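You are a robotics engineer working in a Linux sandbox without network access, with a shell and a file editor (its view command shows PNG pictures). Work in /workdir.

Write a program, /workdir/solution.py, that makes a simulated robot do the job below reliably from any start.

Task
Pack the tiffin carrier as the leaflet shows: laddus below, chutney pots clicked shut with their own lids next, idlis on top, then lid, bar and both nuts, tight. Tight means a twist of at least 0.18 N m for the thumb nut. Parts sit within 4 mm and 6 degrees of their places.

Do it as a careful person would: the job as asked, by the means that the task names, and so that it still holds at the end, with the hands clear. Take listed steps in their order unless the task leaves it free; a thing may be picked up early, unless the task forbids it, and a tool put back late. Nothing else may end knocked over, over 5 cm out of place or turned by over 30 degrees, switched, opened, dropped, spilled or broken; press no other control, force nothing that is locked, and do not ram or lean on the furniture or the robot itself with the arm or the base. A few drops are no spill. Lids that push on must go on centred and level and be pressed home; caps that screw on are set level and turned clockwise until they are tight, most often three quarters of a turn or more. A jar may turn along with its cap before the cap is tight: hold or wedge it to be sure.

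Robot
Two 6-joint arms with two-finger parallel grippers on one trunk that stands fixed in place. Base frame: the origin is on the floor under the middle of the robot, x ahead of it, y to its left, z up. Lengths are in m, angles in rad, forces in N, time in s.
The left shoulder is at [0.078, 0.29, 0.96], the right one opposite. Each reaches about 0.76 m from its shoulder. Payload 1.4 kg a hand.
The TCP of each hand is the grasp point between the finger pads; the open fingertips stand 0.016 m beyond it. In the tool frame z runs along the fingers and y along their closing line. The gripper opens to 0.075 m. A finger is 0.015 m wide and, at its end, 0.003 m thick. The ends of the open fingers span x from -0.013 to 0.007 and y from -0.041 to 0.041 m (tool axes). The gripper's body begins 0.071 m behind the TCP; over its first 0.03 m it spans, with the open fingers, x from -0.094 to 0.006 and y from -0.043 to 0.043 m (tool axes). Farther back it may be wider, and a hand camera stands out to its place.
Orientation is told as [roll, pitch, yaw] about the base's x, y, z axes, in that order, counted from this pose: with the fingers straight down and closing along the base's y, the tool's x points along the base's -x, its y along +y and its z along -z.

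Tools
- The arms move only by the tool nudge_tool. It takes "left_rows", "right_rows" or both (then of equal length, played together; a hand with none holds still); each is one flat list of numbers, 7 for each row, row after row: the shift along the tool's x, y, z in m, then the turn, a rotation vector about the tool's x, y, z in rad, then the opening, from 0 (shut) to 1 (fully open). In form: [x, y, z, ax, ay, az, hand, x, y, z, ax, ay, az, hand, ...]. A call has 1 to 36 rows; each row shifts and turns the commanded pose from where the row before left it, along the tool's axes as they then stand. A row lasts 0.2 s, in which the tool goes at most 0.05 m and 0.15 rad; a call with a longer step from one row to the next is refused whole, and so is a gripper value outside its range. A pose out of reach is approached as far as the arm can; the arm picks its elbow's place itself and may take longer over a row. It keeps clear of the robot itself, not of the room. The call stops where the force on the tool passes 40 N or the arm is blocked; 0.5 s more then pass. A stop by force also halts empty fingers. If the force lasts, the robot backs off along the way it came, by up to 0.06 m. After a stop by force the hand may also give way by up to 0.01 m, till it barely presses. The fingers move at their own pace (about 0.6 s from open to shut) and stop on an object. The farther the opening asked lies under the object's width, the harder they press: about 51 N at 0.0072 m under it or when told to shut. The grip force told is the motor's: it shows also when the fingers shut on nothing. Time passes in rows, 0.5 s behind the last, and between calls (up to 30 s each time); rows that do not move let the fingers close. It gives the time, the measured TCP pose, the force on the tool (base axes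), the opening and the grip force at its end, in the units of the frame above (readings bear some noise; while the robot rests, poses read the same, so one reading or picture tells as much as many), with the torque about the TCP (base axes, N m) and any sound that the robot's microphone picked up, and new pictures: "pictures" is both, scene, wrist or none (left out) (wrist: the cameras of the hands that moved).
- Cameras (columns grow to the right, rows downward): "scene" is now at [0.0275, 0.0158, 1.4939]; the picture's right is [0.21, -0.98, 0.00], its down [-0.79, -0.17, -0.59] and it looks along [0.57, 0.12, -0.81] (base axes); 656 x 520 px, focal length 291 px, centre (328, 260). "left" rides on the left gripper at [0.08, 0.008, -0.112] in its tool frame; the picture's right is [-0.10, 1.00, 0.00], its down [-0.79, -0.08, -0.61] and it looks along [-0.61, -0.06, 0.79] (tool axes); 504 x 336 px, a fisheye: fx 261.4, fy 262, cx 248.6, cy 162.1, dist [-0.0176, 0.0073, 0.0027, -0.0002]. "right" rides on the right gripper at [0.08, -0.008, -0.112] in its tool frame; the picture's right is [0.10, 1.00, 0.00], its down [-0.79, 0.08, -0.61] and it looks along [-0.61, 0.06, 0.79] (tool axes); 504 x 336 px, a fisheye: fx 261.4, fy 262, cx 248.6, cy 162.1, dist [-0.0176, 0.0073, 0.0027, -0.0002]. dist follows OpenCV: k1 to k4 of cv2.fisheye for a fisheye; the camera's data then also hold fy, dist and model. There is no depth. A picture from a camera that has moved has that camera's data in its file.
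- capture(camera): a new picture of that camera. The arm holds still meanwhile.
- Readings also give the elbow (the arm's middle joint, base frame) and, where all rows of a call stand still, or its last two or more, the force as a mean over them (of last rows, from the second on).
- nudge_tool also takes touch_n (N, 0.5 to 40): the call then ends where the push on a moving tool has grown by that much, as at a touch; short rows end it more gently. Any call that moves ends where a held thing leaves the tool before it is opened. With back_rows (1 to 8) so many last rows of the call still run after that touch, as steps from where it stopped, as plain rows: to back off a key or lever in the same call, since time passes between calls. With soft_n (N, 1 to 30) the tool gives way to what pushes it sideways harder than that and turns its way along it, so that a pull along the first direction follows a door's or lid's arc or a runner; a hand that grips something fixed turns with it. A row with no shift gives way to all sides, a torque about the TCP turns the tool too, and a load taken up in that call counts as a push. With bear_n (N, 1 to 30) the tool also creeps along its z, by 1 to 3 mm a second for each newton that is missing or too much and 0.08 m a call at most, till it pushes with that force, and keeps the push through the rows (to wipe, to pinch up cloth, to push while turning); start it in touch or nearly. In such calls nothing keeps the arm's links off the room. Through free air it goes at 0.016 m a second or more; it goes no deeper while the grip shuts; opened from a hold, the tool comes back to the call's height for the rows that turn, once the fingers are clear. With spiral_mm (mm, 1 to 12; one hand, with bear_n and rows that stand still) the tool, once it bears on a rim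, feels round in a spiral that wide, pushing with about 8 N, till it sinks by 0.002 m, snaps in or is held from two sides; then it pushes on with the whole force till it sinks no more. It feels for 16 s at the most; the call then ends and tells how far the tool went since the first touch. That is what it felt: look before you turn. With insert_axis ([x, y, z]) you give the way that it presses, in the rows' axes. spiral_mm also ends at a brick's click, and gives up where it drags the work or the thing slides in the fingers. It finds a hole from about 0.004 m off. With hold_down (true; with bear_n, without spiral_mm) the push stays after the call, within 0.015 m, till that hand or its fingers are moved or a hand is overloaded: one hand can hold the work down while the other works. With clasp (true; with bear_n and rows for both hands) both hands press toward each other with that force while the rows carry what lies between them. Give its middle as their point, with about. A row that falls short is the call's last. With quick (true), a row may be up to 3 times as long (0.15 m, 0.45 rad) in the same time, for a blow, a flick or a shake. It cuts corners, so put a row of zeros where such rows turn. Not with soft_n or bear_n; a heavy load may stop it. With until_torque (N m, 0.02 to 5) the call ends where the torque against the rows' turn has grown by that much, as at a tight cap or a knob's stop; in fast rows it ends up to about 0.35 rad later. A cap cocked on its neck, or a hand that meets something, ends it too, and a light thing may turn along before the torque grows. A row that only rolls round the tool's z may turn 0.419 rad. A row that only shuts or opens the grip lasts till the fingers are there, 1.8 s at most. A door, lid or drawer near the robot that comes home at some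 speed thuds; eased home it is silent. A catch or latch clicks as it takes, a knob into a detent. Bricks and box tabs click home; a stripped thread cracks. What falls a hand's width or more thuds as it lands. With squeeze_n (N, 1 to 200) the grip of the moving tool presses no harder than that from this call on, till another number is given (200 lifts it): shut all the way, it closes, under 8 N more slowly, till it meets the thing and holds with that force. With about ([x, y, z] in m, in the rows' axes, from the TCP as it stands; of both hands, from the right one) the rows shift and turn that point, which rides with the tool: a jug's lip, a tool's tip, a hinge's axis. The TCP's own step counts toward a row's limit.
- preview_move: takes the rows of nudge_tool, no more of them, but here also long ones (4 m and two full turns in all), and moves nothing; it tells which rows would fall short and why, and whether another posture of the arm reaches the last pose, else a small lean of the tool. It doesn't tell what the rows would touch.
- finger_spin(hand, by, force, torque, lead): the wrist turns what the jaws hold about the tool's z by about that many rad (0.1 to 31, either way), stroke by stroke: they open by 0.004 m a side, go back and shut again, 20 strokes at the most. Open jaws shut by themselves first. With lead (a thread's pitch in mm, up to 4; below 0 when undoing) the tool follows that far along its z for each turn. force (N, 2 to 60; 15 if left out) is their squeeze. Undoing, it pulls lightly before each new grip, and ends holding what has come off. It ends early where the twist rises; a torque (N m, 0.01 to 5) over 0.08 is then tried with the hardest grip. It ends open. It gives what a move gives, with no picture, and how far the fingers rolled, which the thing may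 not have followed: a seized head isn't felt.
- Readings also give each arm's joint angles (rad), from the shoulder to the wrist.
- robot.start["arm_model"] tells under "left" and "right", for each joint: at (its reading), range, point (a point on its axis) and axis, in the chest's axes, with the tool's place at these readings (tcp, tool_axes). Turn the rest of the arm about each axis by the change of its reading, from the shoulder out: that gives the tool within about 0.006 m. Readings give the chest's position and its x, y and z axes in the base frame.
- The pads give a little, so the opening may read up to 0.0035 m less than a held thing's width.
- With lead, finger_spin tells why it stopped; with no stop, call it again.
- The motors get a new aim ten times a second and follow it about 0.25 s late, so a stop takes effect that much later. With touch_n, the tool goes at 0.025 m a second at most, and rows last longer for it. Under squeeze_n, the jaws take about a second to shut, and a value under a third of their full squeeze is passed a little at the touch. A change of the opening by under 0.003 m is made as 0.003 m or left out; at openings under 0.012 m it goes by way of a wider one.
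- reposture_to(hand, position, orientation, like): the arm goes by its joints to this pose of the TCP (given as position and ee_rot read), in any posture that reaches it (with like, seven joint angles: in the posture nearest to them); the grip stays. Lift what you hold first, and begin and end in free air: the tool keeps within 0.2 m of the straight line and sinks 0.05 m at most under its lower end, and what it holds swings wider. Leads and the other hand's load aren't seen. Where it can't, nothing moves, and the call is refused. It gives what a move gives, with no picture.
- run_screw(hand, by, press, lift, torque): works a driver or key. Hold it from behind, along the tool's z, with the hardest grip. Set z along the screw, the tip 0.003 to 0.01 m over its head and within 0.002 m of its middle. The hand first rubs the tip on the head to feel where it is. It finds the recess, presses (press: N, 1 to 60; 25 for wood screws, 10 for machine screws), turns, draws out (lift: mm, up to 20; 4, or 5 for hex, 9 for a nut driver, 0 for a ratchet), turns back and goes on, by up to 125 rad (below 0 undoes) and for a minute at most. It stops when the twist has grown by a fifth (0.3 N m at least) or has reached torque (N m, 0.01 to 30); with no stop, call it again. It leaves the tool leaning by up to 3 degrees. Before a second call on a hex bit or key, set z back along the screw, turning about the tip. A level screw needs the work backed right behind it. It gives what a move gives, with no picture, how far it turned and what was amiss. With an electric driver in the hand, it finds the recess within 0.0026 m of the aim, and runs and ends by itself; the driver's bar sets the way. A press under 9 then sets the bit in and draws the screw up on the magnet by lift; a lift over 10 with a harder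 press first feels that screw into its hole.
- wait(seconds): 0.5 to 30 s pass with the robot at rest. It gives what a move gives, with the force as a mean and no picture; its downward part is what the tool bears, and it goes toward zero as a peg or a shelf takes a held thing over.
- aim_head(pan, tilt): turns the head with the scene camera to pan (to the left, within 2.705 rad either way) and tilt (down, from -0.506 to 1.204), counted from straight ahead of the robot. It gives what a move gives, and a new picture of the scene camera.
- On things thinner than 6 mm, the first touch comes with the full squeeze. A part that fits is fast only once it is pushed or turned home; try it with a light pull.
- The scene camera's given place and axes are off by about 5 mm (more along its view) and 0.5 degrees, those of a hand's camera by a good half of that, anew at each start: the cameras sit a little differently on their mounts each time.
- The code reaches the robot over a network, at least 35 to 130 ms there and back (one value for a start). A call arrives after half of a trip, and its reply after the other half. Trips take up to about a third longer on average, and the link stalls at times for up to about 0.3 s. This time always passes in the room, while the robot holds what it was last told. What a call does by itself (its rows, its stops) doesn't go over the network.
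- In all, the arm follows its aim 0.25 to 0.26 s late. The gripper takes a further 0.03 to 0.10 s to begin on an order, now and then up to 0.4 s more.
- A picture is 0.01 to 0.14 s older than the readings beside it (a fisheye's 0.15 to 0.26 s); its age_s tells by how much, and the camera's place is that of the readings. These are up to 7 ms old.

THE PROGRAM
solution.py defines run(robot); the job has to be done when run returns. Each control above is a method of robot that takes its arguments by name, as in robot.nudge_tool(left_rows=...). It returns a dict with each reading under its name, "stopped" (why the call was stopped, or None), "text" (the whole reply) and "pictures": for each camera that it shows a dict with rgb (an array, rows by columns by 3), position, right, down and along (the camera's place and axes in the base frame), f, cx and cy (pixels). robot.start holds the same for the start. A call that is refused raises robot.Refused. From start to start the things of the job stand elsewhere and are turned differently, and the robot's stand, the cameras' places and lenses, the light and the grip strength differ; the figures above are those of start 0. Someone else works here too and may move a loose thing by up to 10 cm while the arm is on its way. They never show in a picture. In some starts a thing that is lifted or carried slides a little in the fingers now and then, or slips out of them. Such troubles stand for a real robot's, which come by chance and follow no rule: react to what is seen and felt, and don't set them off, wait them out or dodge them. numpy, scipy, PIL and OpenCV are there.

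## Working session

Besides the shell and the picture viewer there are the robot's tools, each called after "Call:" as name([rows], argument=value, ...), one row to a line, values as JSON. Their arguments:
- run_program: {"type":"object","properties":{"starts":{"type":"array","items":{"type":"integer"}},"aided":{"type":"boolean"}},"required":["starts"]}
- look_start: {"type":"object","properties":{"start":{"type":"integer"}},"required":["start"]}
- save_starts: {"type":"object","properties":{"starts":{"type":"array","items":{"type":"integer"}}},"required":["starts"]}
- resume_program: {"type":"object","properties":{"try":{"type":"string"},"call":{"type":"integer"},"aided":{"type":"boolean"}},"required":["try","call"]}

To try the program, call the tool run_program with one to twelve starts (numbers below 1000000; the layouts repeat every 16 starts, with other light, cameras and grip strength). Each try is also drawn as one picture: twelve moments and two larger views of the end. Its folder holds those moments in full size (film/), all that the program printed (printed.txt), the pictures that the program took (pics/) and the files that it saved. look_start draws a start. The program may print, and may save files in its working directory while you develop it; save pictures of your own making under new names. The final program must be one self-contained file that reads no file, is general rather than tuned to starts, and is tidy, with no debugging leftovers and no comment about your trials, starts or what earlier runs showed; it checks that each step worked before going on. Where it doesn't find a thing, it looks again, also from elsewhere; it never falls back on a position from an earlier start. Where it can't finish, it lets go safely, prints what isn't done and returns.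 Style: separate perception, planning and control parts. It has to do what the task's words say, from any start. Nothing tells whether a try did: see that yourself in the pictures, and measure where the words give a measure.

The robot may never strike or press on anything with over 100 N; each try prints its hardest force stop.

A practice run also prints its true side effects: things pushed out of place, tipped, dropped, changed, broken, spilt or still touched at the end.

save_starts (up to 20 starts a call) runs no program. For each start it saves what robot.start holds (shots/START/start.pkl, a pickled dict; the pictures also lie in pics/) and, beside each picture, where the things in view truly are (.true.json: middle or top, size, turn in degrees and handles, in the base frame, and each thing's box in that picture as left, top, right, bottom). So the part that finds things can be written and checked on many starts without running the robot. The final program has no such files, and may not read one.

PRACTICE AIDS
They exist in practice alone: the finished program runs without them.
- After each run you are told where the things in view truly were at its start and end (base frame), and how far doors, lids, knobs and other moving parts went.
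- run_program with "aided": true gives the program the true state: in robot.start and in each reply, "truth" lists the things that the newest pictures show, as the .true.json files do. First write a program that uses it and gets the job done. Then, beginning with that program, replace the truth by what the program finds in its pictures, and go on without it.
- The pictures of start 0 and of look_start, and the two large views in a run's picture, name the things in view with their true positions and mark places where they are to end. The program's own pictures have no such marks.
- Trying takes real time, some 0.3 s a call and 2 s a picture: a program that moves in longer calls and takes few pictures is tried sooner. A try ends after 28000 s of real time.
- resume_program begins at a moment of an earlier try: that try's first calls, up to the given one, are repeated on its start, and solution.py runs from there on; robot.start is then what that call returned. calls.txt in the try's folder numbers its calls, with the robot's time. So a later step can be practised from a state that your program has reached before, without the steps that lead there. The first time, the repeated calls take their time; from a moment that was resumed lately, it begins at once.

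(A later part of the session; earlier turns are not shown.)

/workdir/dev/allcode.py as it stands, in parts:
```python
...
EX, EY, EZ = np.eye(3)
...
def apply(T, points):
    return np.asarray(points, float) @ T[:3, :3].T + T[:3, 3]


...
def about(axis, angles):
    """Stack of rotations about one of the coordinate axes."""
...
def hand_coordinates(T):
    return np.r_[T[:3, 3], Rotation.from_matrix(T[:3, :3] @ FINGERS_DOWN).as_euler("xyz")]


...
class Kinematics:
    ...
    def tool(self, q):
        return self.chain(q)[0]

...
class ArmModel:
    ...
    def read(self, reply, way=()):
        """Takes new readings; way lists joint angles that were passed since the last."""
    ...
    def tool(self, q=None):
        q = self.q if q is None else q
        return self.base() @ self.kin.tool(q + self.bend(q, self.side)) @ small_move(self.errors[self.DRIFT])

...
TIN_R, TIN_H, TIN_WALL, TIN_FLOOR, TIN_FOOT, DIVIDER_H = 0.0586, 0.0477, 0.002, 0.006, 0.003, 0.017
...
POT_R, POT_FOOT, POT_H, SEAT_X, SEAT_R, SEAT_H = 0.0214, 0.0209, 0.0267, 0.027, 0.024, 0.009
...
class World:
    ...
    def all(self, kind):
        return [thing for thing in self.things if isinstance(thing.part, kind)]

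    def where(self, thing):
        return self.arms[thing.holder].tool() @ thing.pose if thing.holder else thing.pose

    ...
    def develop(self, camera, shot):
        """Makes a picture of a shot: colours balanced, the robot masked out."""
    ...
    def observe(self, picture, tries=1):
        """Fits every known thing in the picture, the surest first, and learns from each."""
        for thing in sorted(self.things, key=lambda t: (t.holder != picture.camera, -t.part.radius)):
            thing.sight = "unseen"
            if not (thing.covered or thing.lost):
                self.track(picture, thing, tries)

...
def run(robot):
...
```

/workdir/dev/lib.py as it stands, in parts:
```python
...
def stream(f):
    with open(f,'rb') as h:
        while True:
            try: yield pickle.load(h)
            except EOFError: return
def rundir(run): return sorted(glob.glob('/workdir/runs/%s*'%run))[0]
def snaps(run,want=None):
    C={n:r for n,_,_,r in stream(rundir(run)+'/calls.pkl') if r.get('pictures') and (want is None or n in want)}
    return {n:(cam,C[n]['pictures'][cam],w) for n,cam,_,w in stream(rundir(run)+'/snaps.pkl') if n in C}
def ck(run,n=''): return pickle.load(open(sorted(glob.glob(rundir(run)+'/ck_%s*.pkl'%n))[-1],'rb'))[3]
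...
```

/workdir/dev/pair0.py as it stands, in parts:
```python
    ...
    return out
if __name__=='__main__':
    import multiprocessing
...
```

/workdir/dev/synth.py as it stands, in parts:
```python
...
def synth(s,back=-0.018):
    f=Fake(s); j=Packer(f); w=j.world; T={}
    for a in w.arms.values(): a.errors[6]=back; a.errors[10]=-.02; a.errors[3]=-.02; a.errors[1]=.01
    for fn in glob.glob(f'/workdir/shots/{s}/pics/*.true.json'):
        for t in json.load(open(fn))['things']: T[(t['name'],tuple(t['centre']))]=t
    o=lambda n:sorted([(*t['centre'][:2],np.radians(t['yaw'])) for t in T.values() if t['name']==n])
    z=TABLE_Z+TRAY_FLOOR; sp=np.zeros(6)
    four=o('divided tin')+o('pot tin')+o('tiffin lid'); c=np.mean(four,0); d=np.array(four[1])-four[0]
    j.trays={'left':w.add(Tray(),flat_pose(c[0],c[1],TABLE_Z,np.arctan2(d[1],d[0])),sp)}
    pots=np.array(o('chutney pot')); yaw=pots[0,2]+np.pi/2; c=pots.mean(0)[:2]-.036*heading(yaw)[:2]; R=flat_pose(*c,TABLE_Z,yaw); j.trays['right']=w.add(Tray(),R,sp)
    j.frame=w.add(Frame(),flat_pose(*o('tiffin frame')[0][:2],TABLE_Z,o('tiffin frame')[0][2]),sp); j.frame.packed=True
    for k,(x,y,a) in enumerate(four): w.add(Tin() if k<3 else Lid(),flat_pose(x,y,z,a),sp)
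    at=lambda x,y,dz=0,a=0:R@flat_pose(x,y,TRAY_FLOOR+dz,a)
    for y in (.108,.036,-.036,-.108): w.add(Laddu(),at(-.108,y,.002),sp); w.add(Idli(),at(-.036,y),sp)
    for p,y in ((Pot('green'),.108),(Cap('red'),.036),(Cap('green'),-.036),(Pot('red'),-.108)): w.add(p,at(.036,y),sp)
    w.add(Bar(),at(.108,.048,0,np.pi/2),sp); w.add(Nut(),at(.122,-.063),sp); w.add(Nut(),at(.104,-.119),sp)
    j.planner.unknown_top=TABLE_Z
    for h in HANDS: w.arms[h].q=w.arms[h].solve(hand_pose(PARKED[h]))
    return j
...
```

```bash
cd /workdir; cat src/e_world.py
```

```text
# =====================================================================================
# Perception 2: the world. One Kalman filter holds the errors of both arms, of the scene
# camera and of every thing's pose, so each picture calibrates the robot as well.
# =====================================================================================

HANDS = ("left", "right")
CELL = 0.002
GOOD_SHARE, CLEAR_SHARE = 0.5, 0.7      # of a part's edges that lie where they should
SLIDE = np.array([0.0006, 0.0001, 0.0006, 0.008, 0.015, 0.008])     # of a thing in the fingers, between two looks


def other_hand(hand):
    return HANDS[1 - HANDS.index(hand)]


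def on_level(shift, yaw):
    """Spread of a pose that may change only by sliding on a level top."""
    return np.array([shift, shift, 0.0, 0.0, 0.0, yaw])


def all_round(shift, angle):
    return np.array([shift] * 3 + [angle] * 3)


def first_spread(part):
    spread = on_level(0.004, 0.08 if part.period else 0.0)
    spread[2] = LADDU_CUP if isinstance(part, Laddu) else 0.0
    return spread


def placed_cans(cans, T):
    cans = np.array(cans, float).reshape(-1, 6)
    feet = apply(T, cans[:, [0, 1, 4]])
    return np.c_[feet[:, :2], cans[:, 2:4], feet[:, 2], feet[:, 2] + cans[:, 5] - cans[:, 4]]


class Thing:
    def __init__(self, part, T, slot):
        self.part = part
        self.pose = T           # in the holder's tool frame while it is held, else in the base frame
        self.slot = slot
        self.holder = None
        self.packed = False     # moves along with the frame
        self.done = False       # is where the leaflet wants it
        self.covered = False    # no longer worth looking for
        self.home = T           # where it last stood loose
        self.lost = False
        self.sight = "unseen"   # in the last picture: "seen", "missed" or "unseen"
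        self.share = 0.0
        self.credit = 0         # times seen, less times missed

    def __repr__(self):
        return self.part.name

    @property
    def opening(self):
        """Of the fingers on their way to it."""
        return self.part.width + (self.part.release + 0.002 if self.packed else self.part.spare)


class World:
    def __init__(self, start):
        self.arms = {hand: ArmModel(start, hand) for hand in HANDS}
        self.slots = {"left": slice(0, 36), "right": slice(36, 72), "scene": slice(72, 78)}
        self.doubt = np.diag(np.r_[ArmModel.SPREAD, ArmModel.SPREAD, 0.005, 0.005, 0.008, [0.01] * 3] ** 2)
        self.scene_error = np.zeros(6)
        self.last_q = {hand: arm.q for hand, arm in self.arms.items()}
        self.gains = {camera: (np.ones(3), 0) for camera in self.slots}
        self.things = []

    # ---- state ----

    def add(self, part, T, spread):
        n = len(self.doubt)
        self.things.append(Thing(part, T, slice(n, n + 6)))
        self.doubt = np.pad(self.doubt, (0, 6))
        self.doubt[n:, n:] = np.diag(spread ** 2)
        return self.things[-1]

    def remove(self, thing):
        self.things.remove(thing)
        self.doubt[thing.slot] = 0
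        self.doubt[:, thing.slot] = 0

    def state(self):
        return (self.doubt.copy(), self.scene_error, [arm.errors.copy() for arm in self.arms.values()],
                [thing.pose for thing in self.things])

    def restore(self, state):
        """Forgets what was learnt since that state."""
        self.doubt, self.scene_error = state[0].copy(), state[1]
        for arm, errors in zip(self.arms.values(), state[2]):
            arm.errors = errors.copy()
        for thing, T in zip(self.things, state[3]):
            thing.pose = T

    def all(self, kind):
        return [thing for thing in self.things if isinstance(thing.part, kind)]

    def where(self, thing):
        return self.arms[thing.holder].tool() @ thing.pose if thing.holder else thing.pose

    def camera(self, picture):
        if picture.camera == "scene":
            return picture.stated @ small_move(self.scene_error)
        return self.arms[picture.camera].camera()

    def cans(self, without=()):
        """Bulk of the things, in the base frame."""
        return np.vstack([placed_cans([], np.eye(4))] + [placed_cans(thing.part.cans(), self.where(thing))
                                                         for thing in self.things if not (thing in without or thing.lost)])

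    def ground(self, point):
        """Height of the tray or table under a point."""
        for tray in self.all(Tray):
            x, y, _ = np.abs(apply(inverse(tray.pose), point))
            if x < TRAY_HALF_X and y < TRAY_HALF_Y:
                return TABLE_Z + TRAY_FLOOR
        return TABLE_Z

    def hand_motion(self, hand):
        J = np.zeros((6, len(self.doubt)))
        if hand:
            J[:, self.slots[hand]] = self.arms[hand].sensitivity()
        return J

    def camera_motion(self, picture):
        J = self.hand_motion(picture.camera if picture.camera in HANDS else None)
        last = self.slots[picture.camera].stop
        J[:, last - 6:last] = adjoint(self.camera(picture))
        return J

    def relative_motion(self, thing, motion):
        """How a thing moves (in its own frame) with the state, against something that has this motion."""
        J = adjoint(inverse(self.where(thing))) @ (self.hand_motion(thing.holder) - motion)
        J[:, thing.slot] += np.eye(6)
        return J

    def correct(self, x):
        for hand, arm in self.arms.items():
            arm.errors = arm.errors + x[self.slots[hand]]
        self.scene_error = self.scene_error + x[self.slots["scene"]]
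        for thing in self.things:
            thing.pose = thing.pose @ small_move(x[thing.slot])

    def loosen(self, things, spread, about_pose=None):
        """These things may have moved together by so much, in the axes of a pose (else of the first)."""
        about_pose = self.where(things[0]) if about_pose is None else about_pose
        G = np.zeros((len(self.doubt), 6))
        for thing in things:
            G[thing.slot] = adjoint(inverse(self.where(thing)) @ about_pose) * spread
        self.doubt += G @ G.T

    def group(self, thing):
        return [thing] + [other for other in self.things if thing.packed and other.packed and other is not thing]

    def hand_over(self, thing, holder):
        """Lets a thing ride with a hand, or with the table if the holder is None."""
        T, J = self.where(thing), self.relative_motion(thing, self.hand_motion(holder))
        self.doubt[thing.slot] = J @ self.doubt
        self.doubt[:, thing.slot] = self.doubt @ J.T
        thing.holder = holder
        thing.pose = inverse(self.arms[holder].tool()) @ T if holder else T

    def put(self, thing, T, spread, on=None):
        """Sets a thing's pose (base frame) afresh; if it rests on another, it shares that one's doubt."""
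        thing.pose, thing.holder, thing.lost = T, None, False
        thing.packed, thing.done = bool(on) or isinstance(thing.part, Frame), False
        J = np.zeros((6, len(self.doubt)))
        if on:
            J[:, on.slot] = adjoint(inverse(T) @ on.pose)
        self.doubt[thing.slot] = J @ self.doubt
        self.doubt[:, thing.slot] = self.doubt @ J.T
        self.doubt[thing.slot, thing.slot] += np.diag(spread ** 2)

    def set_down(self, thing):
        """A thing has come to stand level on the table or a tray, about under where it left the hand."""
        T = self.where(thing)
        self.put(thing, flat_pose(*T[:2, 3], self.ground(T[:3, 3]), yaw_of(T)), first_spread(thing.part))

    def let_drift(self):
        """What the arm models do not explain changes as the arms move."""
        for hand, arm in self.arms.items():
            keep = 0.98 * np.exp(-np.linalg.norm((arm.q - self.last_q[hand]) * [3, 3, 3, 2, 2, 1]))
            index = np.arange(len(self.doubt))[self.slots[hand]][ArmModel.DRIFT]
            arm.errors[ArmModel.DRIFT] *= keep
            self.doubt[index] *= keep
            self.doubt[:, index] *= keep
            self.doubt[index, index] += (1 - keep ** 2) * ArmModel.DRIFT_SPREAD ** 2
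            self.last_q[hand] = arm.q

    # ---- pictures ----

    def develop(self, camera, shot):
        """Makes a picture of a shot: colours balanced, the robot masked out."""
        (old, weight), (new, count) = self.gains[camera], colour_gains(shot)
        if count:
            self.gains[camera] = (old * weight + new * count) / (weight + count), weight + count
        picture = Picture(camera, shot, self.gains[camera][0])
        self.let_drift()
        to_camera = inverse(self.camera(picture))
        for hand, arm in self.arms.items():
            if hand == camera:
                picture.cover(carried(to_camera @ arm.tool(), hand_spheres(arm.opening)[:-len(CAMERA_BOOM)]), 4)
            else:
                picture.cover(carried(to_camera, arm.spheres()), 5)
        return picture

    def shown(self, picture, part, T, without):
        """Which points of a part's outline are in plain view at this pose."""
        camera = self.camera(picture)
        eye = apply(inverse(T), camera[:3, 3])
        points = joined(part.outline(eye))[0]
        seen = apply(inverse(camera) @ T, points)
        shown = (seen[:, 2] > 0.02) & (np.linalg.norm(seen, axis=1) < (1.5 if picture.camera == "scene" else 0.55))
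        if (shown & picture.is_free(picture.pixel(seen))).sum() < 8:
            return np.zeros(len(points), bool)
        if part.period:
            shown &= ~hidden(points, eye, np.array(part.cans()), -0.0007)
        return shown & ~hidden(apply(T, points) + 0.0015 * EZ, camera[:3, 3], self.cans(without), 0.001)

    def observe(self, picture, tries=1):
        """Fits every known thing in the picture, the surest first, and learns from each."""
        for thing in sorted(self.things, key=lambda t: (t.holder != picture.camera, -t.part.radius)):
            thing.sight = "unseen"
            if not (thing.covered or thing.lost):
                self.track(picture, thing, tries)

    def track(self, picture, thing, tries=1):
        shown = self.shown(picture, thing.part, self.where(thing), [thing])
        if not shown.any():
            return
        J = self.relative_motion(thing, self.camera_motion(picture))
        doubt = J @ self.doubt @ J.T + np.diag(on_level(0.001, 0.015 if thing.part.period else 0.0) ** 2)
        guess = inverse(self.camera(picture)) @ self.where(thing)
        if isinstance(thing.part, Tray) and np.trace(doubt[:3, :3]) > 0.005 ** 2:
            guess, doubt = rough_tray_pose(picture, guess, doubt)
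        best, dice = None, np.random.default_rng(0)
        for attempt in range(tries):
            off = dice.multivariate_normal(np.zeros(6), doubt, check_valid="ignore") * (attempt > 0)
            sighting = Sighting(picture, thing.part, guess @ small_move(off), doubt, shown)
            if best is None or sighting.support > best.support:
                best = sighting
            if best.share > 0.8:
                break
        thing.share, thing.sight = best.share, "unseen"
        if best.expected < max(12, 0.2 * len(shown)):
            return
        if best.share >= GOOD_SHARE:
            thing.sight = "seen"
            thing.credit += 1
            self.fuse(picture, thing, best)
        elif best.share < 0.35:
            thing.sight = "missed"
            thing.credit -= 1

    def regain(self, picture, thing, spread, about_pose=None):
        """Looks for a thing in a wider range round where it should be."""
        before, sight, share = self.state(), thing.sight, thing.share
        self.loosen([thing], spread, about_pose)
        self.track(picture, thing, 10)
        if thing.sight != "seen" or thing.share < 0.55 + 0.45 * share:
            self.restore(before)
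            thing.sight, thing.share = sight, share

    def fuse(self, picture, thing, sighting):
        def linearised():
            miss = move_of(inverse(self.where(thing)) @ self.camera(picture) @ sighting.pose)
            H = sighting.rows @ self.relative_motion(thing, self.camera_motion(picture))
            return sighting.rows @ miss + sighting.rest, H, H @ self.doubt @ H.T + np.eye(len(H))

        miss, H, S = linearised()
        if miss @ np.linalg.solve(S, miss) > 30:
            if thing.holder and sighting.share < CLEAR_SHARE:
                return
            if thing.holder:
                self.loosen([thing], 4 * SLIDE, self.arms[thing.holder].tool())
            elif thing.packed:
                self.loosen(self.group(thing), on_level(0.002, 0.02))
                self.loosen([thing], all_round(0.0005, 0.005) * (not isinstance(thing.part, Frame)))
            elif not isinstance(thing.part, Tray):
                self.loosen([thing], on_level(0.003, 0.03 if thing.part.period else 0.0))
            miss, H, S = linearised()
        noise = max(1.0, miss @ np.linalg.solve(S, miss) / 12)
        x = np.zeros(len(self.doubt))
        for _ in range(2):
            miss, H, S = linearised()
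            gain = np.linalg.solve(S + (noise ** 2 - 1) * np.eye(len(H)), H @ self.doubt).T
            step = gain @ (miss + H @ x) - x
            self.correct(step)
            x += step
        self.doubt -= gain @ H @ self.doubt
        self.doubt = (self.doubt + self.doubt.T) / 2

    # ---- finding things afresh ----

    def top_view(self, picture, colour, centre, half):
        """Cells on a level through the centre: their places, which have the colour, which are in view."""
        ticks = np.arange(-half, half, CELL)
        places = (grid(ticks, ticks, [0.0]) + centre).reshape(len(ticks), len(ticks), 3)
        seen = apply(inverse(self.camera(picture)), places)
        at = picture.pixel(seen)
        free = picture.is_free(at) & (seen[..., 2] > 0.02)
        return places, np.float32(free & picture.has_colour(at, colour)), np.float32(free)

    def find_trays(self, picture):
        """Poses of the trays that show in the picture."""
        places, purple, _ = self.top_view(picture, "purple", np.array([0.55, 0.0, TABLE_Z + TRAY_RIM]), 0.85)
        purple = cv2.morphologyEx(np.uint8(purple), cv2.MORPH_OPEN, np.ones((3, 3), np.uint8))
        labels, count = ndimage.label(ndimage.binary_closing(purple, iterations=3))
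        poses = []
        for label in range(1, count + 1):
            points = np.float32(places[labels == label][:, :2])
            if len(points) * CELL ** 2 > 0.025:
                (x, y), size, angle = cv2.minAreaRect(points)
                if 0.27 < min(size) and max(size) < 0.38:
                    poses.append(flat_pose(x, y, TABLE_Z, wrap(np.radians(angle), np.pi / 2)))
        return poses

    def patches(self, picture, part, centre, half):
        """Places and turns at which a patch of the part's colour has about its shape, the best first."""
        places, coloured, free = self.top_view(picture, part.colour, centre + EZ * part.face, half + 0.09)
        cans = np.array(part.cans(), float)
        size = int((np.abs(cans[:, 0]) + cans[:, 3]).max() / CELL) + 6
        cells = grid(*[np.arange(-size, size + 1) * CELL] * 2, [0.0])
        yaws = np.arange(0, part.period, np.pi / 18) if part.period else [0.0]
        scores = []
        for yaw in yaws:
            local = cells @ turn(EZ * yaw)
            outside = (np.linalg.norm(local[:, None, :2] - cans[:, :2], axis=2) - cans[:, 3]).min(1)
            score = 0.0
            for sign, kernel in ((1, (outside < 0) & (outside > -0.025)), (-1, (outside > 0.003) & (outside < 0.011))):
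                kernel = np.float32(kernel.reshape(2 * size + 1, -1)) / kernel.sum()
                score += sign * cv2.filter2D(coloured, -1, kernel) / np.maximum(cv2.filter2D(free, -1, kernel), 0.6)
            scores.append(score)
        best = np.max(scores, 0)
        near = np.abs(places - centre)[..., :2].max(-1) < half
        peaks = np.argwhere(near & (best > 0.22) & (best >= ndimage.maximum_filter(best, 11)))
        peaks = sorted(map(tuple, peaks), key=lambda cell: -best[cell])[:10]
        return [(places[cell], yaws[np.argmax([score[cell] for score in scores])]) for cell in peaks]

    def is_vacant(self, part, T):
        return not any(self.overlaps(part, T, other.part, other.pose) for other in self.things
                       if not (other.lost or other.holder))

    def find(self, picture, part, centre, half, level=None):
        """Poses at which a part that is not yet known shows near a place, the clearest first."""
        level_at = self.ground if level is None else lambda point: level
        found = []
        for place, yaw in self.patches(picture, part, np.r_[centre[:2], level_at(centre)], half):
            T = flat_pose(*place[:2], level_at(place), yaw)
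            if not self.is_vacant(part, T):
                continue
            camera, shown = self.camera(picture), self.shown(picture, part, T, [])
            if shown.sum() < 0.4 * len(shown):
                continue
            doubt = np.diag(np.array([0.004, 0.004, 0.001, 0.004, 0.004, 0.1 if part.period else 0.0]) ** 2)
            sighting = Sighting(picture, part, inverse(camera) @ T, doubt, shown, lenient=False)
            if sighting.share > 0.6 and sighting.expected > 0.4 * len(shown):
                T = camera @ sighting.pose
                found.append((sighting.support, flat_pose(*T[:2, 3], level_at(place), yaw_of(T))))
        return [T for _, T in sorted(found, key=lambda pair: -pair[0])]

    def refind(self, picture, thing, half=0.13, centre=None):
        """Looks for a thing that may have been moved; the carrier moves as a whole."""
        carrying, old = thing.packed and thing.part.period, thing.pose
        group = self.group(thing) if carrying else [thing]
        for member in group:
            member.lost = True
        found = self.find(picture, thing.part, old[:3, 3] if centre is None else centre, half,
                          old[2, 3] if carrying else None)
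        for member in group:
            member.lost = False
        if found:
            new = min(found[0] @ thing.part.turns(), key=lambda T: gap(T, old)[1])
            if carrying:
                for member in group:
                    member.pose = new @ inverse(old) @ member.pose
                self.loosen(group, first_spread(thing.part))
            else:
                self.put(thing, new, first_spread(thing.part))
            self.track(picture, thing)
        return bool(found)

    @staticmethod
    def overlaps(part, T, other, other_T):
        if isinstance(other, Tray) or not -other.height + 0.005 < other_T[2, 3] - T[2, 3] < part.height - 0.005:
            return False
        return any(np.linalg.norm((apply(other_T, [x, y, 0]) - T[:3, 3])[:2]) < 0.8 * (r + part.radius)
                   for x, y, _, r, _, _ in other.cans() if not (other.height > part.height + 0.01 and r > 0.05
                                                                and T[2, 3] > other_T[2, 3] + 0.001))

    def seat_evidence(self, picture, tin):
        """Positive where a tin shows the two seats of the pots, negative where it shows dividers."""
        T = inverse(self.camera(picture)) @ self.where(tin)
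        eye = inverse(T)[:3, 3]
        seats = [ring(np.array([s * SEAT_X, 0, SEAT_H]), SEAT_R, "steel", 40) for s in (1, -1)]
        walls = [line(-0.05 * a + EZ * DIVIDER_H, 0.05 * a + EZ * DIVIDER_H, b, "steel", 40) for a, b in ((EX, EY), (EY, EX))]
        means = []
        for points, _, out, _ in (joined(seats), joined(walls)):
            strength, free = picture.line_strength(apply(T, points), out @ T[:3, :3].T)
            free &= ~hidden(points, eye, np.array(tin.part.cans()), 0.001)
            if free.sum() < 20:
                return 0.0
            means.append(np.median(strength[free]))
        return float(means[0] - means[1])
```

```bash
cd /workdir; sed -n 215,268p src/c_parts.py; sed -n 28,72p src/c_parts.py; cat dev/tz.py; grep -n -B12 "pot does not go all" runs/024_start16/log.txt | cut -c1-200 | head -26
```

```text
                + [(s * ROD_X, 0, HOLE_R, EAR_R, LID_EAR_Z - EAR_H, LID_EAR_Z) for s in (1, -1)])


class Laddu(Part):
    name, radius, height, face, colour = "laddu", LADDU_R, 2 * LADDU_R, LADDU_R, "orange"
    width, squeeze, drops, play = 2 * LADDU_R, SOFT_SQUEEZE, (0.001, 0.004), 0.007

    def holds(self):
        return upright_pinches(LADDU_R, 0.003, rolls=(-0.1, 0.0, 0.1))

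    def outline(self, eye):
        return [rounded(eye, LADDU_R, 2 * LADDU_R, "orange", 32)]

    def cans(self):
        return [(0, 0, 0, LADDU_R * r, 0, LADDU_R * (1 + h)) for r, h in ((1, 0.4), (0.85, 0.75), (0.55, 1))]


class Idli(Part):
    name, radius, height, face, colour = "idli", IDLI_R, IDLI_H, IDLI_H / 2, "white"
    width, squeeze, drops, play = 2 * IDLI_R, SOFT_SQUEEZE, (0.005, 0.008), 0.007

    def holds(self):
        return upright_pinches(IDLI_H / 2, 0.003, rolls=(-0.14, 0.0, 0.14))

    def outline(self, eye):
        return [rounded(eye, IDLI_R, IDLI_H, "pale", 30, 2.3)]

    def cans(self):
        return [(0, 0, 0, IDLI_R, 0, 0.7 * IDLI_H), (0, 0, 0, 0.75 * IDLI_R, 0, IDLI_H)]


class Pot(Part):
    radius, height, face = POT_R, POT_H, POT_H / 2
    width, squeeze, spare = 2 * POT_R, LIGHT_SQUEEZE, 0.012

    def __init__(self, colour):
        self.name, self.colour = colour + " pot", colour

    def holds(self):
        return upright_pinches(POT_H - 0.008, 0.005)

    def outline(self, eye):
        a = bearing(eye)
        return [ring(EZ * POT_H, POT_R, self.colour, 32, (a + 1.1, a + 2 * np.pi - 1.1)),
                ring(EZ * 0.0, POT_FOOT, self.colour, 12, (a - 1.35, a + 1.35))]


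class Cap(Part):
    radius, height, face = CAP_R, CAP_H, CAP_H / 2
    width, squeeze, spare = 2 * CAP_R, LIGHT_SQUEEZE, 0.011

    def __init__(self, colour):
        self.name, self.colour = colour + " pot lid", colour

    a = arc[0] + (arc[1] - arc[0]) * (np.arange(count) + 0.5) / count
    return centre + radius * heading(a), heading(a + np.pi / 2), out * heading(a), shade


def line(a, b, out, shade, count):
    a, b = np.asarray(a, float), np.asarray(b, float)
    t = (np.arange(count)[:, None] + 0.5) / count
    return a + t * (b - a), np.tile(unit(b - a), (count, 1)), np.tile(unit(out), (count, 1)), shade


def cylinder_sides(eye, a, b, radius, shade, count):
    """The two straight edges of a cylinder's silhouette."""
    axis = unit(b - a)
    toward = eye - a - axis * ((eye - a) @ axis)
    cosine = min(radius / np.linalg.norm(toward), 1.0)
    outs = [cosine * unit(toward) + s * np.sqrt(1 - cosine ** 2) * np.cross(axis, unit(toward)) for s in (1, -1)]
    return [line(a + radius * out, b + radius * out, out, shade, count) for out in outs]


def rounded(eye, radius, height, shade, count, arc=np.pi):
    """Silhouette of a ball, or of a disc with a round edge, up to an angle either side of its top."""
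    centre = EZ * height / 2
    view = unit(eye - centre)
    side = unit(np.cross(EZ + 0.001 * EX, view))
    a = arc * (2 * np.arange(count)[:, None] + 1 - count) / count
    out = np.cos(a) * np.cross(view, side) + np.sin(a) * side
    for _ in range(3):
        points = centre + (radius - height / 2) * unit(out * [1, 1, 0]) + height / 2 * out
        rays = unit(eye - points)
        out = unit(out - rays * (out * rays).sum(1, keepdims=True))
    return points, np.cross(rays, out), out, shade


def ear_edges(z):
    edges = []
    for a in (0.0, np.pi):
        centre = ROD_X * heading(a) + EZ * z
        edges += [ring(centre, EAR_R, "shiny", 18, (a - 2.2, a + 2.2)), ring(centre, HOLE_R, "shiny", 10, out=-1)]
    return edges


def rim_edges(radius, z):
    return [ring(EZ * z, radius, "steel", 36, (a + 0.2, a + np.pi - 0.2)) for a in (0.0, np.pi)]


# usage: tz.py cols half size name run:call:call  zoom on a thing (name substring), raw if half<0
exec(open('/workdir/dev/oz.py').read().split("if __name__")[0])
ims=[]; cols,half,size=[float(a) for a in sys.argv[1:4]]
for spec in sys.argv[5:]:
    run,*ns=spec.split(':'); ns=list(map(int,ns)); S=snaps(run,ns)
    for n in ns:
        cam,shot,w=S[n]; p=w.develop(cam,shot); w.observe(p,2)
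        ts=[t for t in w.things if sys.argv[4].rstrip('$') in t.part.name and (not sys.argv[4].endswith('$') or t.part.name.endswith(sys.argv[4][:-1]))]
        t=min(ts,key=lambda t:np.linalg.norm(w.where(t)[:3,3]-w.arms[cam].tool()[:3,3]))
        im=zoom_at(w,p,apply(w.where(t),EZ*t.part.face),abs(half)/1e3,int(size),dots=half>0); cv2.putText(im,'%d'%n,(5,18),0,.55,(0,255,255),2); ims.append(im)
tile(ims,int(cols))
306-[254]   move r 7 [576. -60. 798.] err [-4.1 -1.9 -5.1] 1.2deg dq [-1.  6.  3. 11. -0.  1.] bend 0.78 F [1.1, 0.6, -1.1] w 41.6
307-[255] look r cam 0.4mm 0.11deg tra:97 fra:74 idl:100 idl:83 redC:100 gre:90(0.5,0.6) bar:84 pot:57
308-[256]   move r 24 [395. 104. 880.] err [-0.7 -2.3 -3.1] 0.5deg dq [-1. -1. 11. -1.  4. -2.] bend 0.64 F [1.1, 1.4, -0.4] w 41.6
309-[257] look r cam 0.7mm 0.05deg tra:100 fra:58 gre:55(0.2,0.4) pot:52 div:73
310-[258]      pulse [ -3.3 -11.7   0.    6.6   0.   -9.6] got [ -3.1  -2.2  -4.6  11.2   0.8 -10.5]
311-[258]   settle True 1 pulses [  0.8  -1.    5.3  16.9 -10.9   0.7] -> [ 0.5  0.6  3.6 18.8 -8.1 -4.7]
312-[259]   move r 9 [394. 101. 833.] err [-2.7 -1.9 -2.5] 1.0deg dq [-1.  3.  4.  7. -4.  5.] bend 0.82 F [-1.3, 0.0, -0.6] w 41.6
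313-[260] look r cam 0.8mm 0.10deg gre:94(1.0,0.1) pot:51 div:74
314-[261]      pulse [ 0.   0.  -6.9 -6.9  3.2 -9. ] got [  0.8  -0.2 -10.2  -1.4   4.1  -5.4]
315-[261]   settle True 1 pulses [  3.6   2.3   1.8   8.6 -16.4   5.2] -> [ 0.6  0.4 -1.   2.8 -3.2  2.4]
316-[262]   move r 4 [396. 103. 833.] err [-1.1  1.2  5.3] 0.3deg dq [ 2. -8. -4.  9. -5.  4.] bend 0.83 F [-2.5, -2.7, 1.9] w 41.6
317-[262]   LEAVE green pot [ 0.1  1.3  3.3  5.  -2.1 -0. ]
318:[262] the green pot does not go all the way down
319-[263]   move r 10 [396. 104. 883.] err [0.3 0.8 2.8] 0.3deg dq [ 1. -4. -4.  2. -0.  0.] bend 0.70 F [-0.8, -1.3, -0.7] w 41.6
320-[264]   move r 3 [396. 102. 883.] err [-0.9 -0.5 -1.8] 0.2deg dq [ 1. -2.  9. -5.  2.  2.] bend 0.68 F [-0.3, -0.7, -0.7] w 41.6
321-[265] look r cam 0.7mm 0.13deg tra:100 gre:97(0.4,0.8) pot:65 div:77
322-[265]   settle True 0 pulses [ 0.1  1.7  2.  17.3  4.2  3. ] -> [ 0.1  1.7  2.  17.3  4.2  3. ]
323-[266]   move r 9 [395. 101. 834.] err [-1.4 -1.1 -1.9] 0.2deg dq [-0. -3. 12. -6. -1. -1.] bend 0.84 F [-0.8, -0.1, -1.5] w 41.6
324-[267] look r cam 0.8mm 0.09deg gre:89(0.5,0.2) pot:55 div:77
325-[268]      pulse [ 0.   0.  -3.6 -3.7  2.3 -3.6] got [ 0.3 -1.  -1.1 -1.3  0.1 -5. ]
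326-[269]      pulse [ 0.   0.   0.  -4.3  2.3  0. ] got [ 1.4 -0.   0.3 -2.7  3.3  0.3]
327-[269]   settle True 2 pulses [ 1.8  1.1  0.8  4.7 -5.3  2.5] -> [ 0.5  0.2  0.2  2.2  3.5 -0.8]
328-[270]   move r 4 [396. 102. 833.] err [-0.4  0.9  5.4] 0.7deg dq [ -2. -10.  -0.   4. -12.  -2.] bend 0.85 F [-3.0, -2.9, -0.1] w 41.6
329-[270]   LEAVE green pot [ 0.3  1.1  3.4  9.8 -6.5  3.1]
330:[270] the green pot does not go all the way down
```

```bash
cd /workdir/dev; export OMP_NUM_THREADS=1 OPENBLAS_NUM_THREADS=1; python3 tz.py 4 65 370 "red pot$" 024_start22:273:276:321:333 && cp v.png v1.png && python3 tz.py 4 65 370 "green pot$" 024_start16:257:260:267 024_start11:253 && python3 -c "
import cv2,numpy as np; cv2.imwrite('v.png',np.vstack([cv2.imread('v1.png'),cv2.imread('v.png')]))"; grep -B8 "pot does not go all" ../runs/024_start1[12]/log.txt | cut -c24-190
```

```text
.txt-[250]   settle True 0 pulses [  0.1   0.2   1.  -10.7   2.    0.9] -> [  0.1   0.2   1.  -10.7   2.    0.9]
.txt-[251]   move r 9 [290.  94. 839.] err [-1.1 -1.6 -0.4] 0.6deg dq [ 1.  2. -1.  8.  3. -3.] bend 0.95 F [3.3, 5.2, -0.9] w 41.6
.txt-[252] look r cam 0.4mm 0.04deg tra:95 tra:100 fra:95 idl:78 idl:69 idl:90 div:67 pot:70
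.txt-[253]      pulse [ 0.   1.5  0.  -9.1  0.   4.8] got [-0.2  4.9 -0.6 -1.7 -0.2  2.3]
.txt-[254]      pulse [ 0.  -2.  -3.  -4.9  0.   1.6] got [  0.1 -12.5   0.6  -5.8  -0.9  -1.3]
.txt-[254]   settle False 2 pulses [ 1.4  2.2 -0.7  9.  -3.1 -3.6] -> [-0.1 -0.6 -3.8 -3.9  4.1 -2.7]
.txt-[255]   move r 5 [289.  94. 836.] err [-1.8 -2.8  6.6] 0.4deg dq [  1. -15.  -0.  21.   1.  -2.] bend 0.97 F [-2.0, -3.4, 2.0] w 41.6
.txt-[255]   LEAVE green pot [ 3.2 -1.   4.5 -0.2 -5.7  2.2]
.txt:[255] the green pot does not go all the way down

.txt-[272]   move r 9 [334.  68. 834.] err [0.3 0.4 0.5] 0.3deg dq [ 0.  3. -7.  6.  1.  4.] bend 1.19 F [2.9, 1.5, -0.7] w 41.7
.txt-[273] look r cam 0.6mm 0.04deg gre!25(0.1,0.0) div:82 pot:61
.txt-[274]      pulse [  0.   15.    6.4 -15.   -6.9 -15.7] got [  1.1  16.1   0.   -6.6  -6.9 -15.7]
.txt-[275]      pulse [ 0.  11.2  3.7 -8.3  0.  -9.4] got [ 2.8  1.8 -0.3 -0.1 -0.4 -5.4]
.txt-[276]      pulse [-5.3  9.7  3.5 -7.7  0.  -3.6] got [-4.7 -1.1  2.3 -0.6 -4.  -5. ]
.txt-[276]   settle False 3 pulses [ -0.7   0.2 -12.2  49.2  35.5  19.5] -> [ 0.6 -0.8 -5.2 39.8 33.3 -1.3]
.txt-[277]   move r 6 [332.  70. 826.] err [-1.3  2.  12.4] 1.2deg dq [ -1. -21.  -7.  20. -20.   6.] bend 1.21 F [-2.3, -1.8, 3.1] w 41.7
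.txt-[277]   LEAVE green pot [ 0.3  3.  10.1 20.4 -1.8 -2.8]
.txt:[277] the green pot does not go all the way downTraceback (most recent call last):
  File "/workdir/dev/tz.py", line 7, in <module>
    cam,shot,w=S[n]; p=w.develop(cam,shot); w.observe(p,2)
               ~^^^
KeyError: 253
```

```bash
cd /workdir/dev; export OMP_NUM_THREADS=1 OPENBLAS_NUM_THREADS=1; python3 tz.py 4 65 370 "green pot$" 024_start16:257:260 024_start11:252 024_start12:273 && python3 -c "
import cv2,numpy as np; cv2.imwrite('v.png',np.vstack([cv2.imread('v1.png'),cv2.imread('v.png')]))"
```

```text
(no output)
```

View /workdir/dev/v.png

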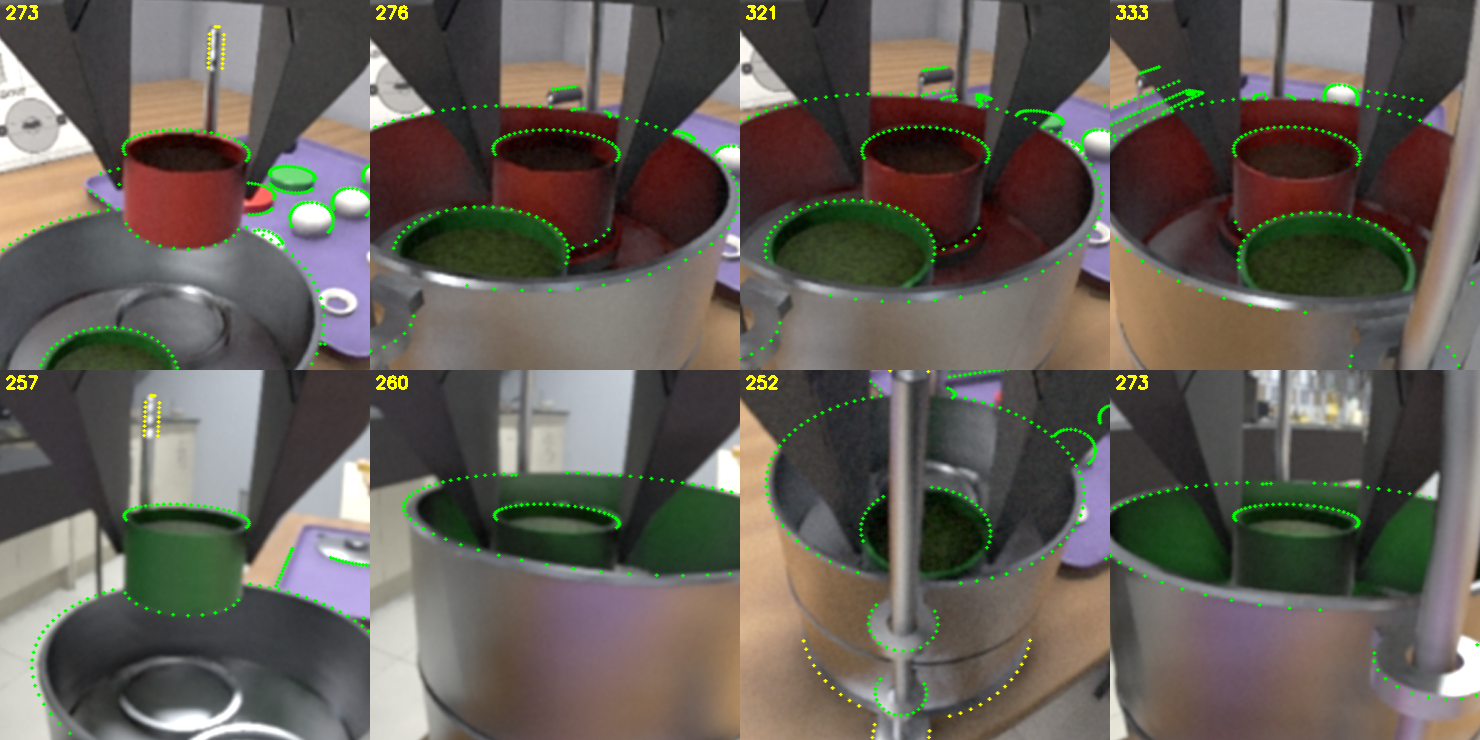

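```bash
cd /workdir/dev; export OMP_NUM_THREADS=1 OPENBLAS_NUM_THREADS=1; cat > potrel.py <<'E'
from lib import *
import os
def one(run):
    d=rundir(run); log=open(d+'/log.txt').read().split('\n'); out=[]
    step=lambda k:int([l for l in log if 'STEP %d '%k in l][0].split(']')[0][1:])
    try: a,b=step(11),step(13)
    except IndexError: return ''
    C={n:r for n,_,_,r in stream(d+'/calls.pkl') if a<n<=b and r.get('pictures')}
    for n,cam,_,w in stream(d+'/snaps.pkl'):
        if n not in C: continue
        pot=[t for t in w.all(Pot) if t.holder]
        if not pot: continue
        pot=pot[0]; tin=w.all(PotTin)[0]
        if np.hypot(*(w.where(pot)-tin.pose)[:2,3])>.06: continue
        tr=C[n]['truth']; near=lambda name,p:min([x for x in tr if x['name']==name],key=lambda x:np.linalg.norm(np.array(x['centre'])-p),default=None)
        def err():
            p=apply(w.where(pot),EZ*POT_H/2); tp=near('chutney pot',p); tt=near('pot tin',p)
            if not(tp and tt): return '?'
            y=hand_coordinates(w.arms['right'].tool())[5]; R=about(2,-y)
            return '%s%s'%((R@(p-tp['centre'])*1e3).round(1),(R@(apply(tin.pose,EZ*TIN_H/2)-tt['centre'])*1e3).round(1))
        e0=err(); p=w.develop(cam,C[n]['pictures'][cam]); w.observe(p,2)
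        out.append('%s %d z%.0f tilt %.2f %s %s -> %s sh %.2f'%(run[4:],n,(w.where(pot)[2,3]-.74)*1e3,hand_coordinates(w.arms['right'].tool())[4],pot.part.colour[0],e0,err(),pot.share))
    return '\n'.join(out)
if __name__=='__main__':
    import multiprocessing
    for l in multiprocessing.Pool(2).imap(one,[os.path.basename(d) for d in sorted(glob.glob('/workdir/runs/024*'))]): print(l.replace('  ',' '))
E
python3 potrel.py
```

```text
start10 248 z115 tilt -0.20 g [ 1.8 -1.1 0.2][ 5. -0.6 -0.4] -> [ 3.2 -0.9 0. ][ 3.7 -0.6 -0.4] sh 0.76
start10 251 z66 tilt -0.20 g [ 2.1 -0.7 0.3][ 3.7 -0.6 -0.4] -> [ 2.5 -0.8 0.3][ 3.2 -0.7 -0.6] sh 0.80
start10 288 z113 tilt -0.10 r [-1.  1.4 -0.6][-2.8 0.9 -0.6] -> [-2.1 0.9 -0.4][-2.8 0.8 -0.7] sh 1.00
start10 291 z67 tilt -0.10 r [-2.7 0.6 -0.3][-2.8 0.8 -0.7] -> [-2.5 0.7 -0.1][-2.8 0.8 -0.8] sh 0.90
start11 250 z115 tilt -0.20 g [-6.3 2.4 -0.3][-5.9 2.4 0.4] -> [-5.6 1.8 -0.3][-6.3 2.5 0.3] sh 0.78
start11 252 z67 tilt -0.20 g [-5.5 2.7 0.6][-6.3 2.6 0.3] -> [-5.5 2.4 0.5][-6.2 2.6 0. ] sh 0.73
start11 258 z116 tilt -0.20 g [-6.3 2. -0.3][-6.2 2.6 0. ] -> [-5.4 2.3 0.1][-6.3 2.7 -0.1] sh 0.70
start11 260 z66 tilt -0.20 g [-5.  1.6 -0.3][-6.3 2.7 -0.1] -> [-5.3 1. -0.8][-6.1 2.7 -0.3] sh 0.91
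start11 283 z115 tilt -0.20 r [ 6.4 -2.6 0.3][ 6.2 -2.3 -0.5] -> [ 6.5 -2.9 -0.2][ 6.6 -3.3 -0.6] sh 0.92
start11 285 z67 tilt -0.20 r [ 5.7 -3.3 0.1][ 6.6 -3.3 -0.6] -> [ 5.7 -3.2 0.8][ 6.6 -2.8 -0.7] sh 1.00
start12 270 z114 tilt -0.70 g [ 6.5 9.7 -0.1][ 4.4 9.3 -1. ] -> [6.1 9.3 0.5][ 5.8 9.7 -0.4] sh 0.83
start12 273 z67 tilt -0.70 g [5.1 9.6 0.6][ 5.6 9.8 -0.4] -> [ 5.6 10.2 0.7][ 5.6 9.9 -0.6] sh 0.76
start12 280 z115 tilt -0.75 g [ 6.4 9.4 10.6][ 5.8 9.8 -0.6] -> [ 5.8 9.3 10.4][ 6.2 9.9 -0.5] sh 0.37
start12 284 z66 tilt -0.75 g [ 8.4 9.6 -0.6][ 6.4 9.7 -0.5] -> [ 9.4 9.7 -0.6][ 6.6 9.7 -0.5] sh 0.76
start12 303 z111 tilt -0.21 r [10.2 6.9 0.4][10.  7.9 -1.3] -> [10.  7.2 -0.6][10.3 7.6 -1.4] sh 1.00
start12 305 z67 tilt -0.21 r [ 8.3 7.7 -0.8][10.3 7.6 -1.4] -> [9.5 7. 0.1][10.  7.7 -1.4] sh 1.00
start13 225 z112 tilt -0.69 g [-2.4 3.1 -0.2][-5.2 2.1 -0.7] -> [-2.8 2.4 -0.7][-4.4 2.8 -0.6] sh 0.86
start13 228 z65 tilt -0.69 g [-3.3 3. -0.1][-4.4 2.9 -0.6] -> [-3.6 3.5 0.6][-4.  2.9 -0.6] sh 0.71
start13 249 z112 tilt -0.20 r [-2.5 4.5 0.2][-3.1 4.7 -0.8] -> [-2.  4.7 0.1][-3.2 4.4 -0.9] sh 1.00
start13 251 z65 tilt -0.20 r [-2.8 5. -0.6][-3.2 4.4 -0.9] -> [-2.9 4.4 -0.2][-4.7 6.7 -1. ] sh 1.00
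start14 229 z115 tilt -0.20 g [-3.4 -1.5 0.7][-3.4 -1.7 -0.6] -> [-3.6 -2.  0.1][-3.7 -1.5 -0.8] sh 0.96
start14 231 z66 tilt -0.21 g [-2.7 -2.  0.2][-3.7 -1.5 -0.8] -> [-2.7 -1.7 0.2][-3.6 -1.5 -0.9] sh 0.64
start14 246 z114 tilt -0.20 r [ 4.8 2. -0.2][ 3.8 1.3 -1. ] -> [ 4.7 1.9 -0.5][ 4.  1.3 -0.9] sh 1.00
start14 248 z66 tilt -0.20 r [5. 1.9 0.5][ 4.7 2. -0.9] -> [3.8 1.9 0.6][ 4.8 2. -0.9] sh 1.00
start15 245 z112 tilt -0.21 g [-2.9 -6.9 0.8][-3.2 -6.6 -1.1] -> [-2.6 -7.  0.5][-3. -7. -1.2] sh 0.68
start15 247 z66 tilt -0.22 g [-2.2 -7.2 -0. ][-3. -7. -1.2] -> [-2.3 -7.1 0.1][-3.1 -7. -1.2] sh 0.90
start15 265 z112 tilt -0.21 r [3.4 7.5 0.5][ 3.2 7.4 -1.3] -> [2.8 7.3 0.2][ 3.4 7.4 -1.2] sh 1.00
start15 267 z67 tilt -0.20 r [ 3.8 8. -0.2][ 3.4 7.4 -1.2] -> [3.6 7.8 0.2][ 3.5 7.5 -1.1] sh 0.90
start16 257 z112 tilt -0.67 g [-5.4 0.7 -0. ][-6.7 1.  0.4] -> [-4.7 -0.2 -0.2][-6.5 1.4 0.5] sh 0.55
start16 260 z64 tilt -0.68 g [-1.4 0.7 -1.2][-6.5 1.3 0.5] -> [-1.2 1.2 -1.4][-6.4 0.9 0.5] sh 0.94
start16 265 z114 tilt -0.68 g [-0.2 1.6 -1.6][-6.3 1.3 0.4] -> [-0.9 1.2 -1.7][-6.1 1.2 0.4] sh 0.97
start16 267 z65 tilt -0.70 g [-1.  1.2 -1.4][-6.1 1.3 0.4] -> [-0.7 1.5 -1.2][-6.  1.2 0.4] sh 0.89
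start16 293 z113 tilt -0.68 g [-4.5 0.5 0.7][-5.1 2.2 -0.4] -> [-4.7 0.7 0.5][-4.5 1.7 -0.5] sh 0.83
start16 296 z65 tilt -0.69 g [-5.  1.  0.4][-4.5 1.7 -0.5] -> [-4.5 1.5 0.4][-4.5 1.7 -0.4] sh 0.65
start16 317 z113 tilt -0.65 r [ 1.7 -2.1 1.4][ 1.1 -4.9 -0.5] -> [ 1. -3.9 1.6][ 0.8 -4.1 -0.5] sh 0.45
start16 322 z65 tilt -0.70 r [ 4.4 -4.4 -1.1][ 0.8 -4.1 -0.5] -> [ 5.1 -3.6 -1.5][ 1.1 -4.1 -0.4] sh 0.89
start22 255 z116 tilt -0.67 g [1.5 0.1 0.3][ 0.1 -2.4 -0.3] -> [ 1.9 -0.7 0.3][ 1.2 -1.9 -0.1] sh 0.80
start22 258 z65 tilt -0.66 g [ 1.8 -0.9 0.4][ 1.2 -1.9 -0.1] -> [ 2.1 -0.7 0.3][ 1.5 -1.4 0. ] sh 0.89
start22 273 z116 tilt -0.59 r [-2.3 4.1 -0.2][-1.2 1.4 0.2] -> [-0.9 1.7 -0. ][-1.6 1.6 0. ] sh 0.83
start22 276 z69 tilt -0.59 r [-1.1 2.2 0.2][-1.6 1.6 0. ] -> [-1.6 1.8 0.5][-1.7 1.7 -0. ] sh 0.50
start22 283 z116 tilt -0.69 r [ 1.3 2.9 11.3][-1.6 1.7 -0. ] -> [ 0.7 3. 11.2][-1.6 1.7 -0. ] sh 0.39
start22 288 z74 tilt -0.57 r [-12.5  3.2  5. ][-3.5 2.8 -1. ] -> [-12.6  3.6  4.6][-0.7 2.4 -1.3] sh 0.00
start22 318 z117 tilt -0.53 r [-3.  3.5 -0.1][0.2 1.3 0. ] -> [-0.3 1.6 0.4][-0.9 1.8 -0.1] sh 0.86
start22 321 z68 tilt -0.54 r [0.5 1.4 0.5][-0.9 1.8 -0.1] -> [-4.3 0.8 1.2][-0.1 1.6 0. ] sh 0.90
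start22 330 z112 tilt -0.54 r [-5.3 -1.4 1.5][-1.2 1.3 0.2] -> [-1.8 0.2 0.8][-2.2 -0.3 -0.4] sh 0.93
start22 333 z67 tilt -0.54 r [-1.5 0.7 0.9][-2.2 -0.2 -0.4] -> [-1.2 0.3 0.9][-2.1 0. -0.2] sh 0.74
start22 366 z115 tilt -0.59 r [-1.1 2.8 0.5][-1.8 1.2 -0.3] -> [-0.5 1.9 0.3][-2.2 1.7 -0.2] sh 0.97
start22 368 z66 tilt -0.59 r [-0.6 1.1 0.9][-2.1 1.7 -0.2] -> [-3.5 0.4 0.9][-1.  1.6 -0.2] sh 0.83
```

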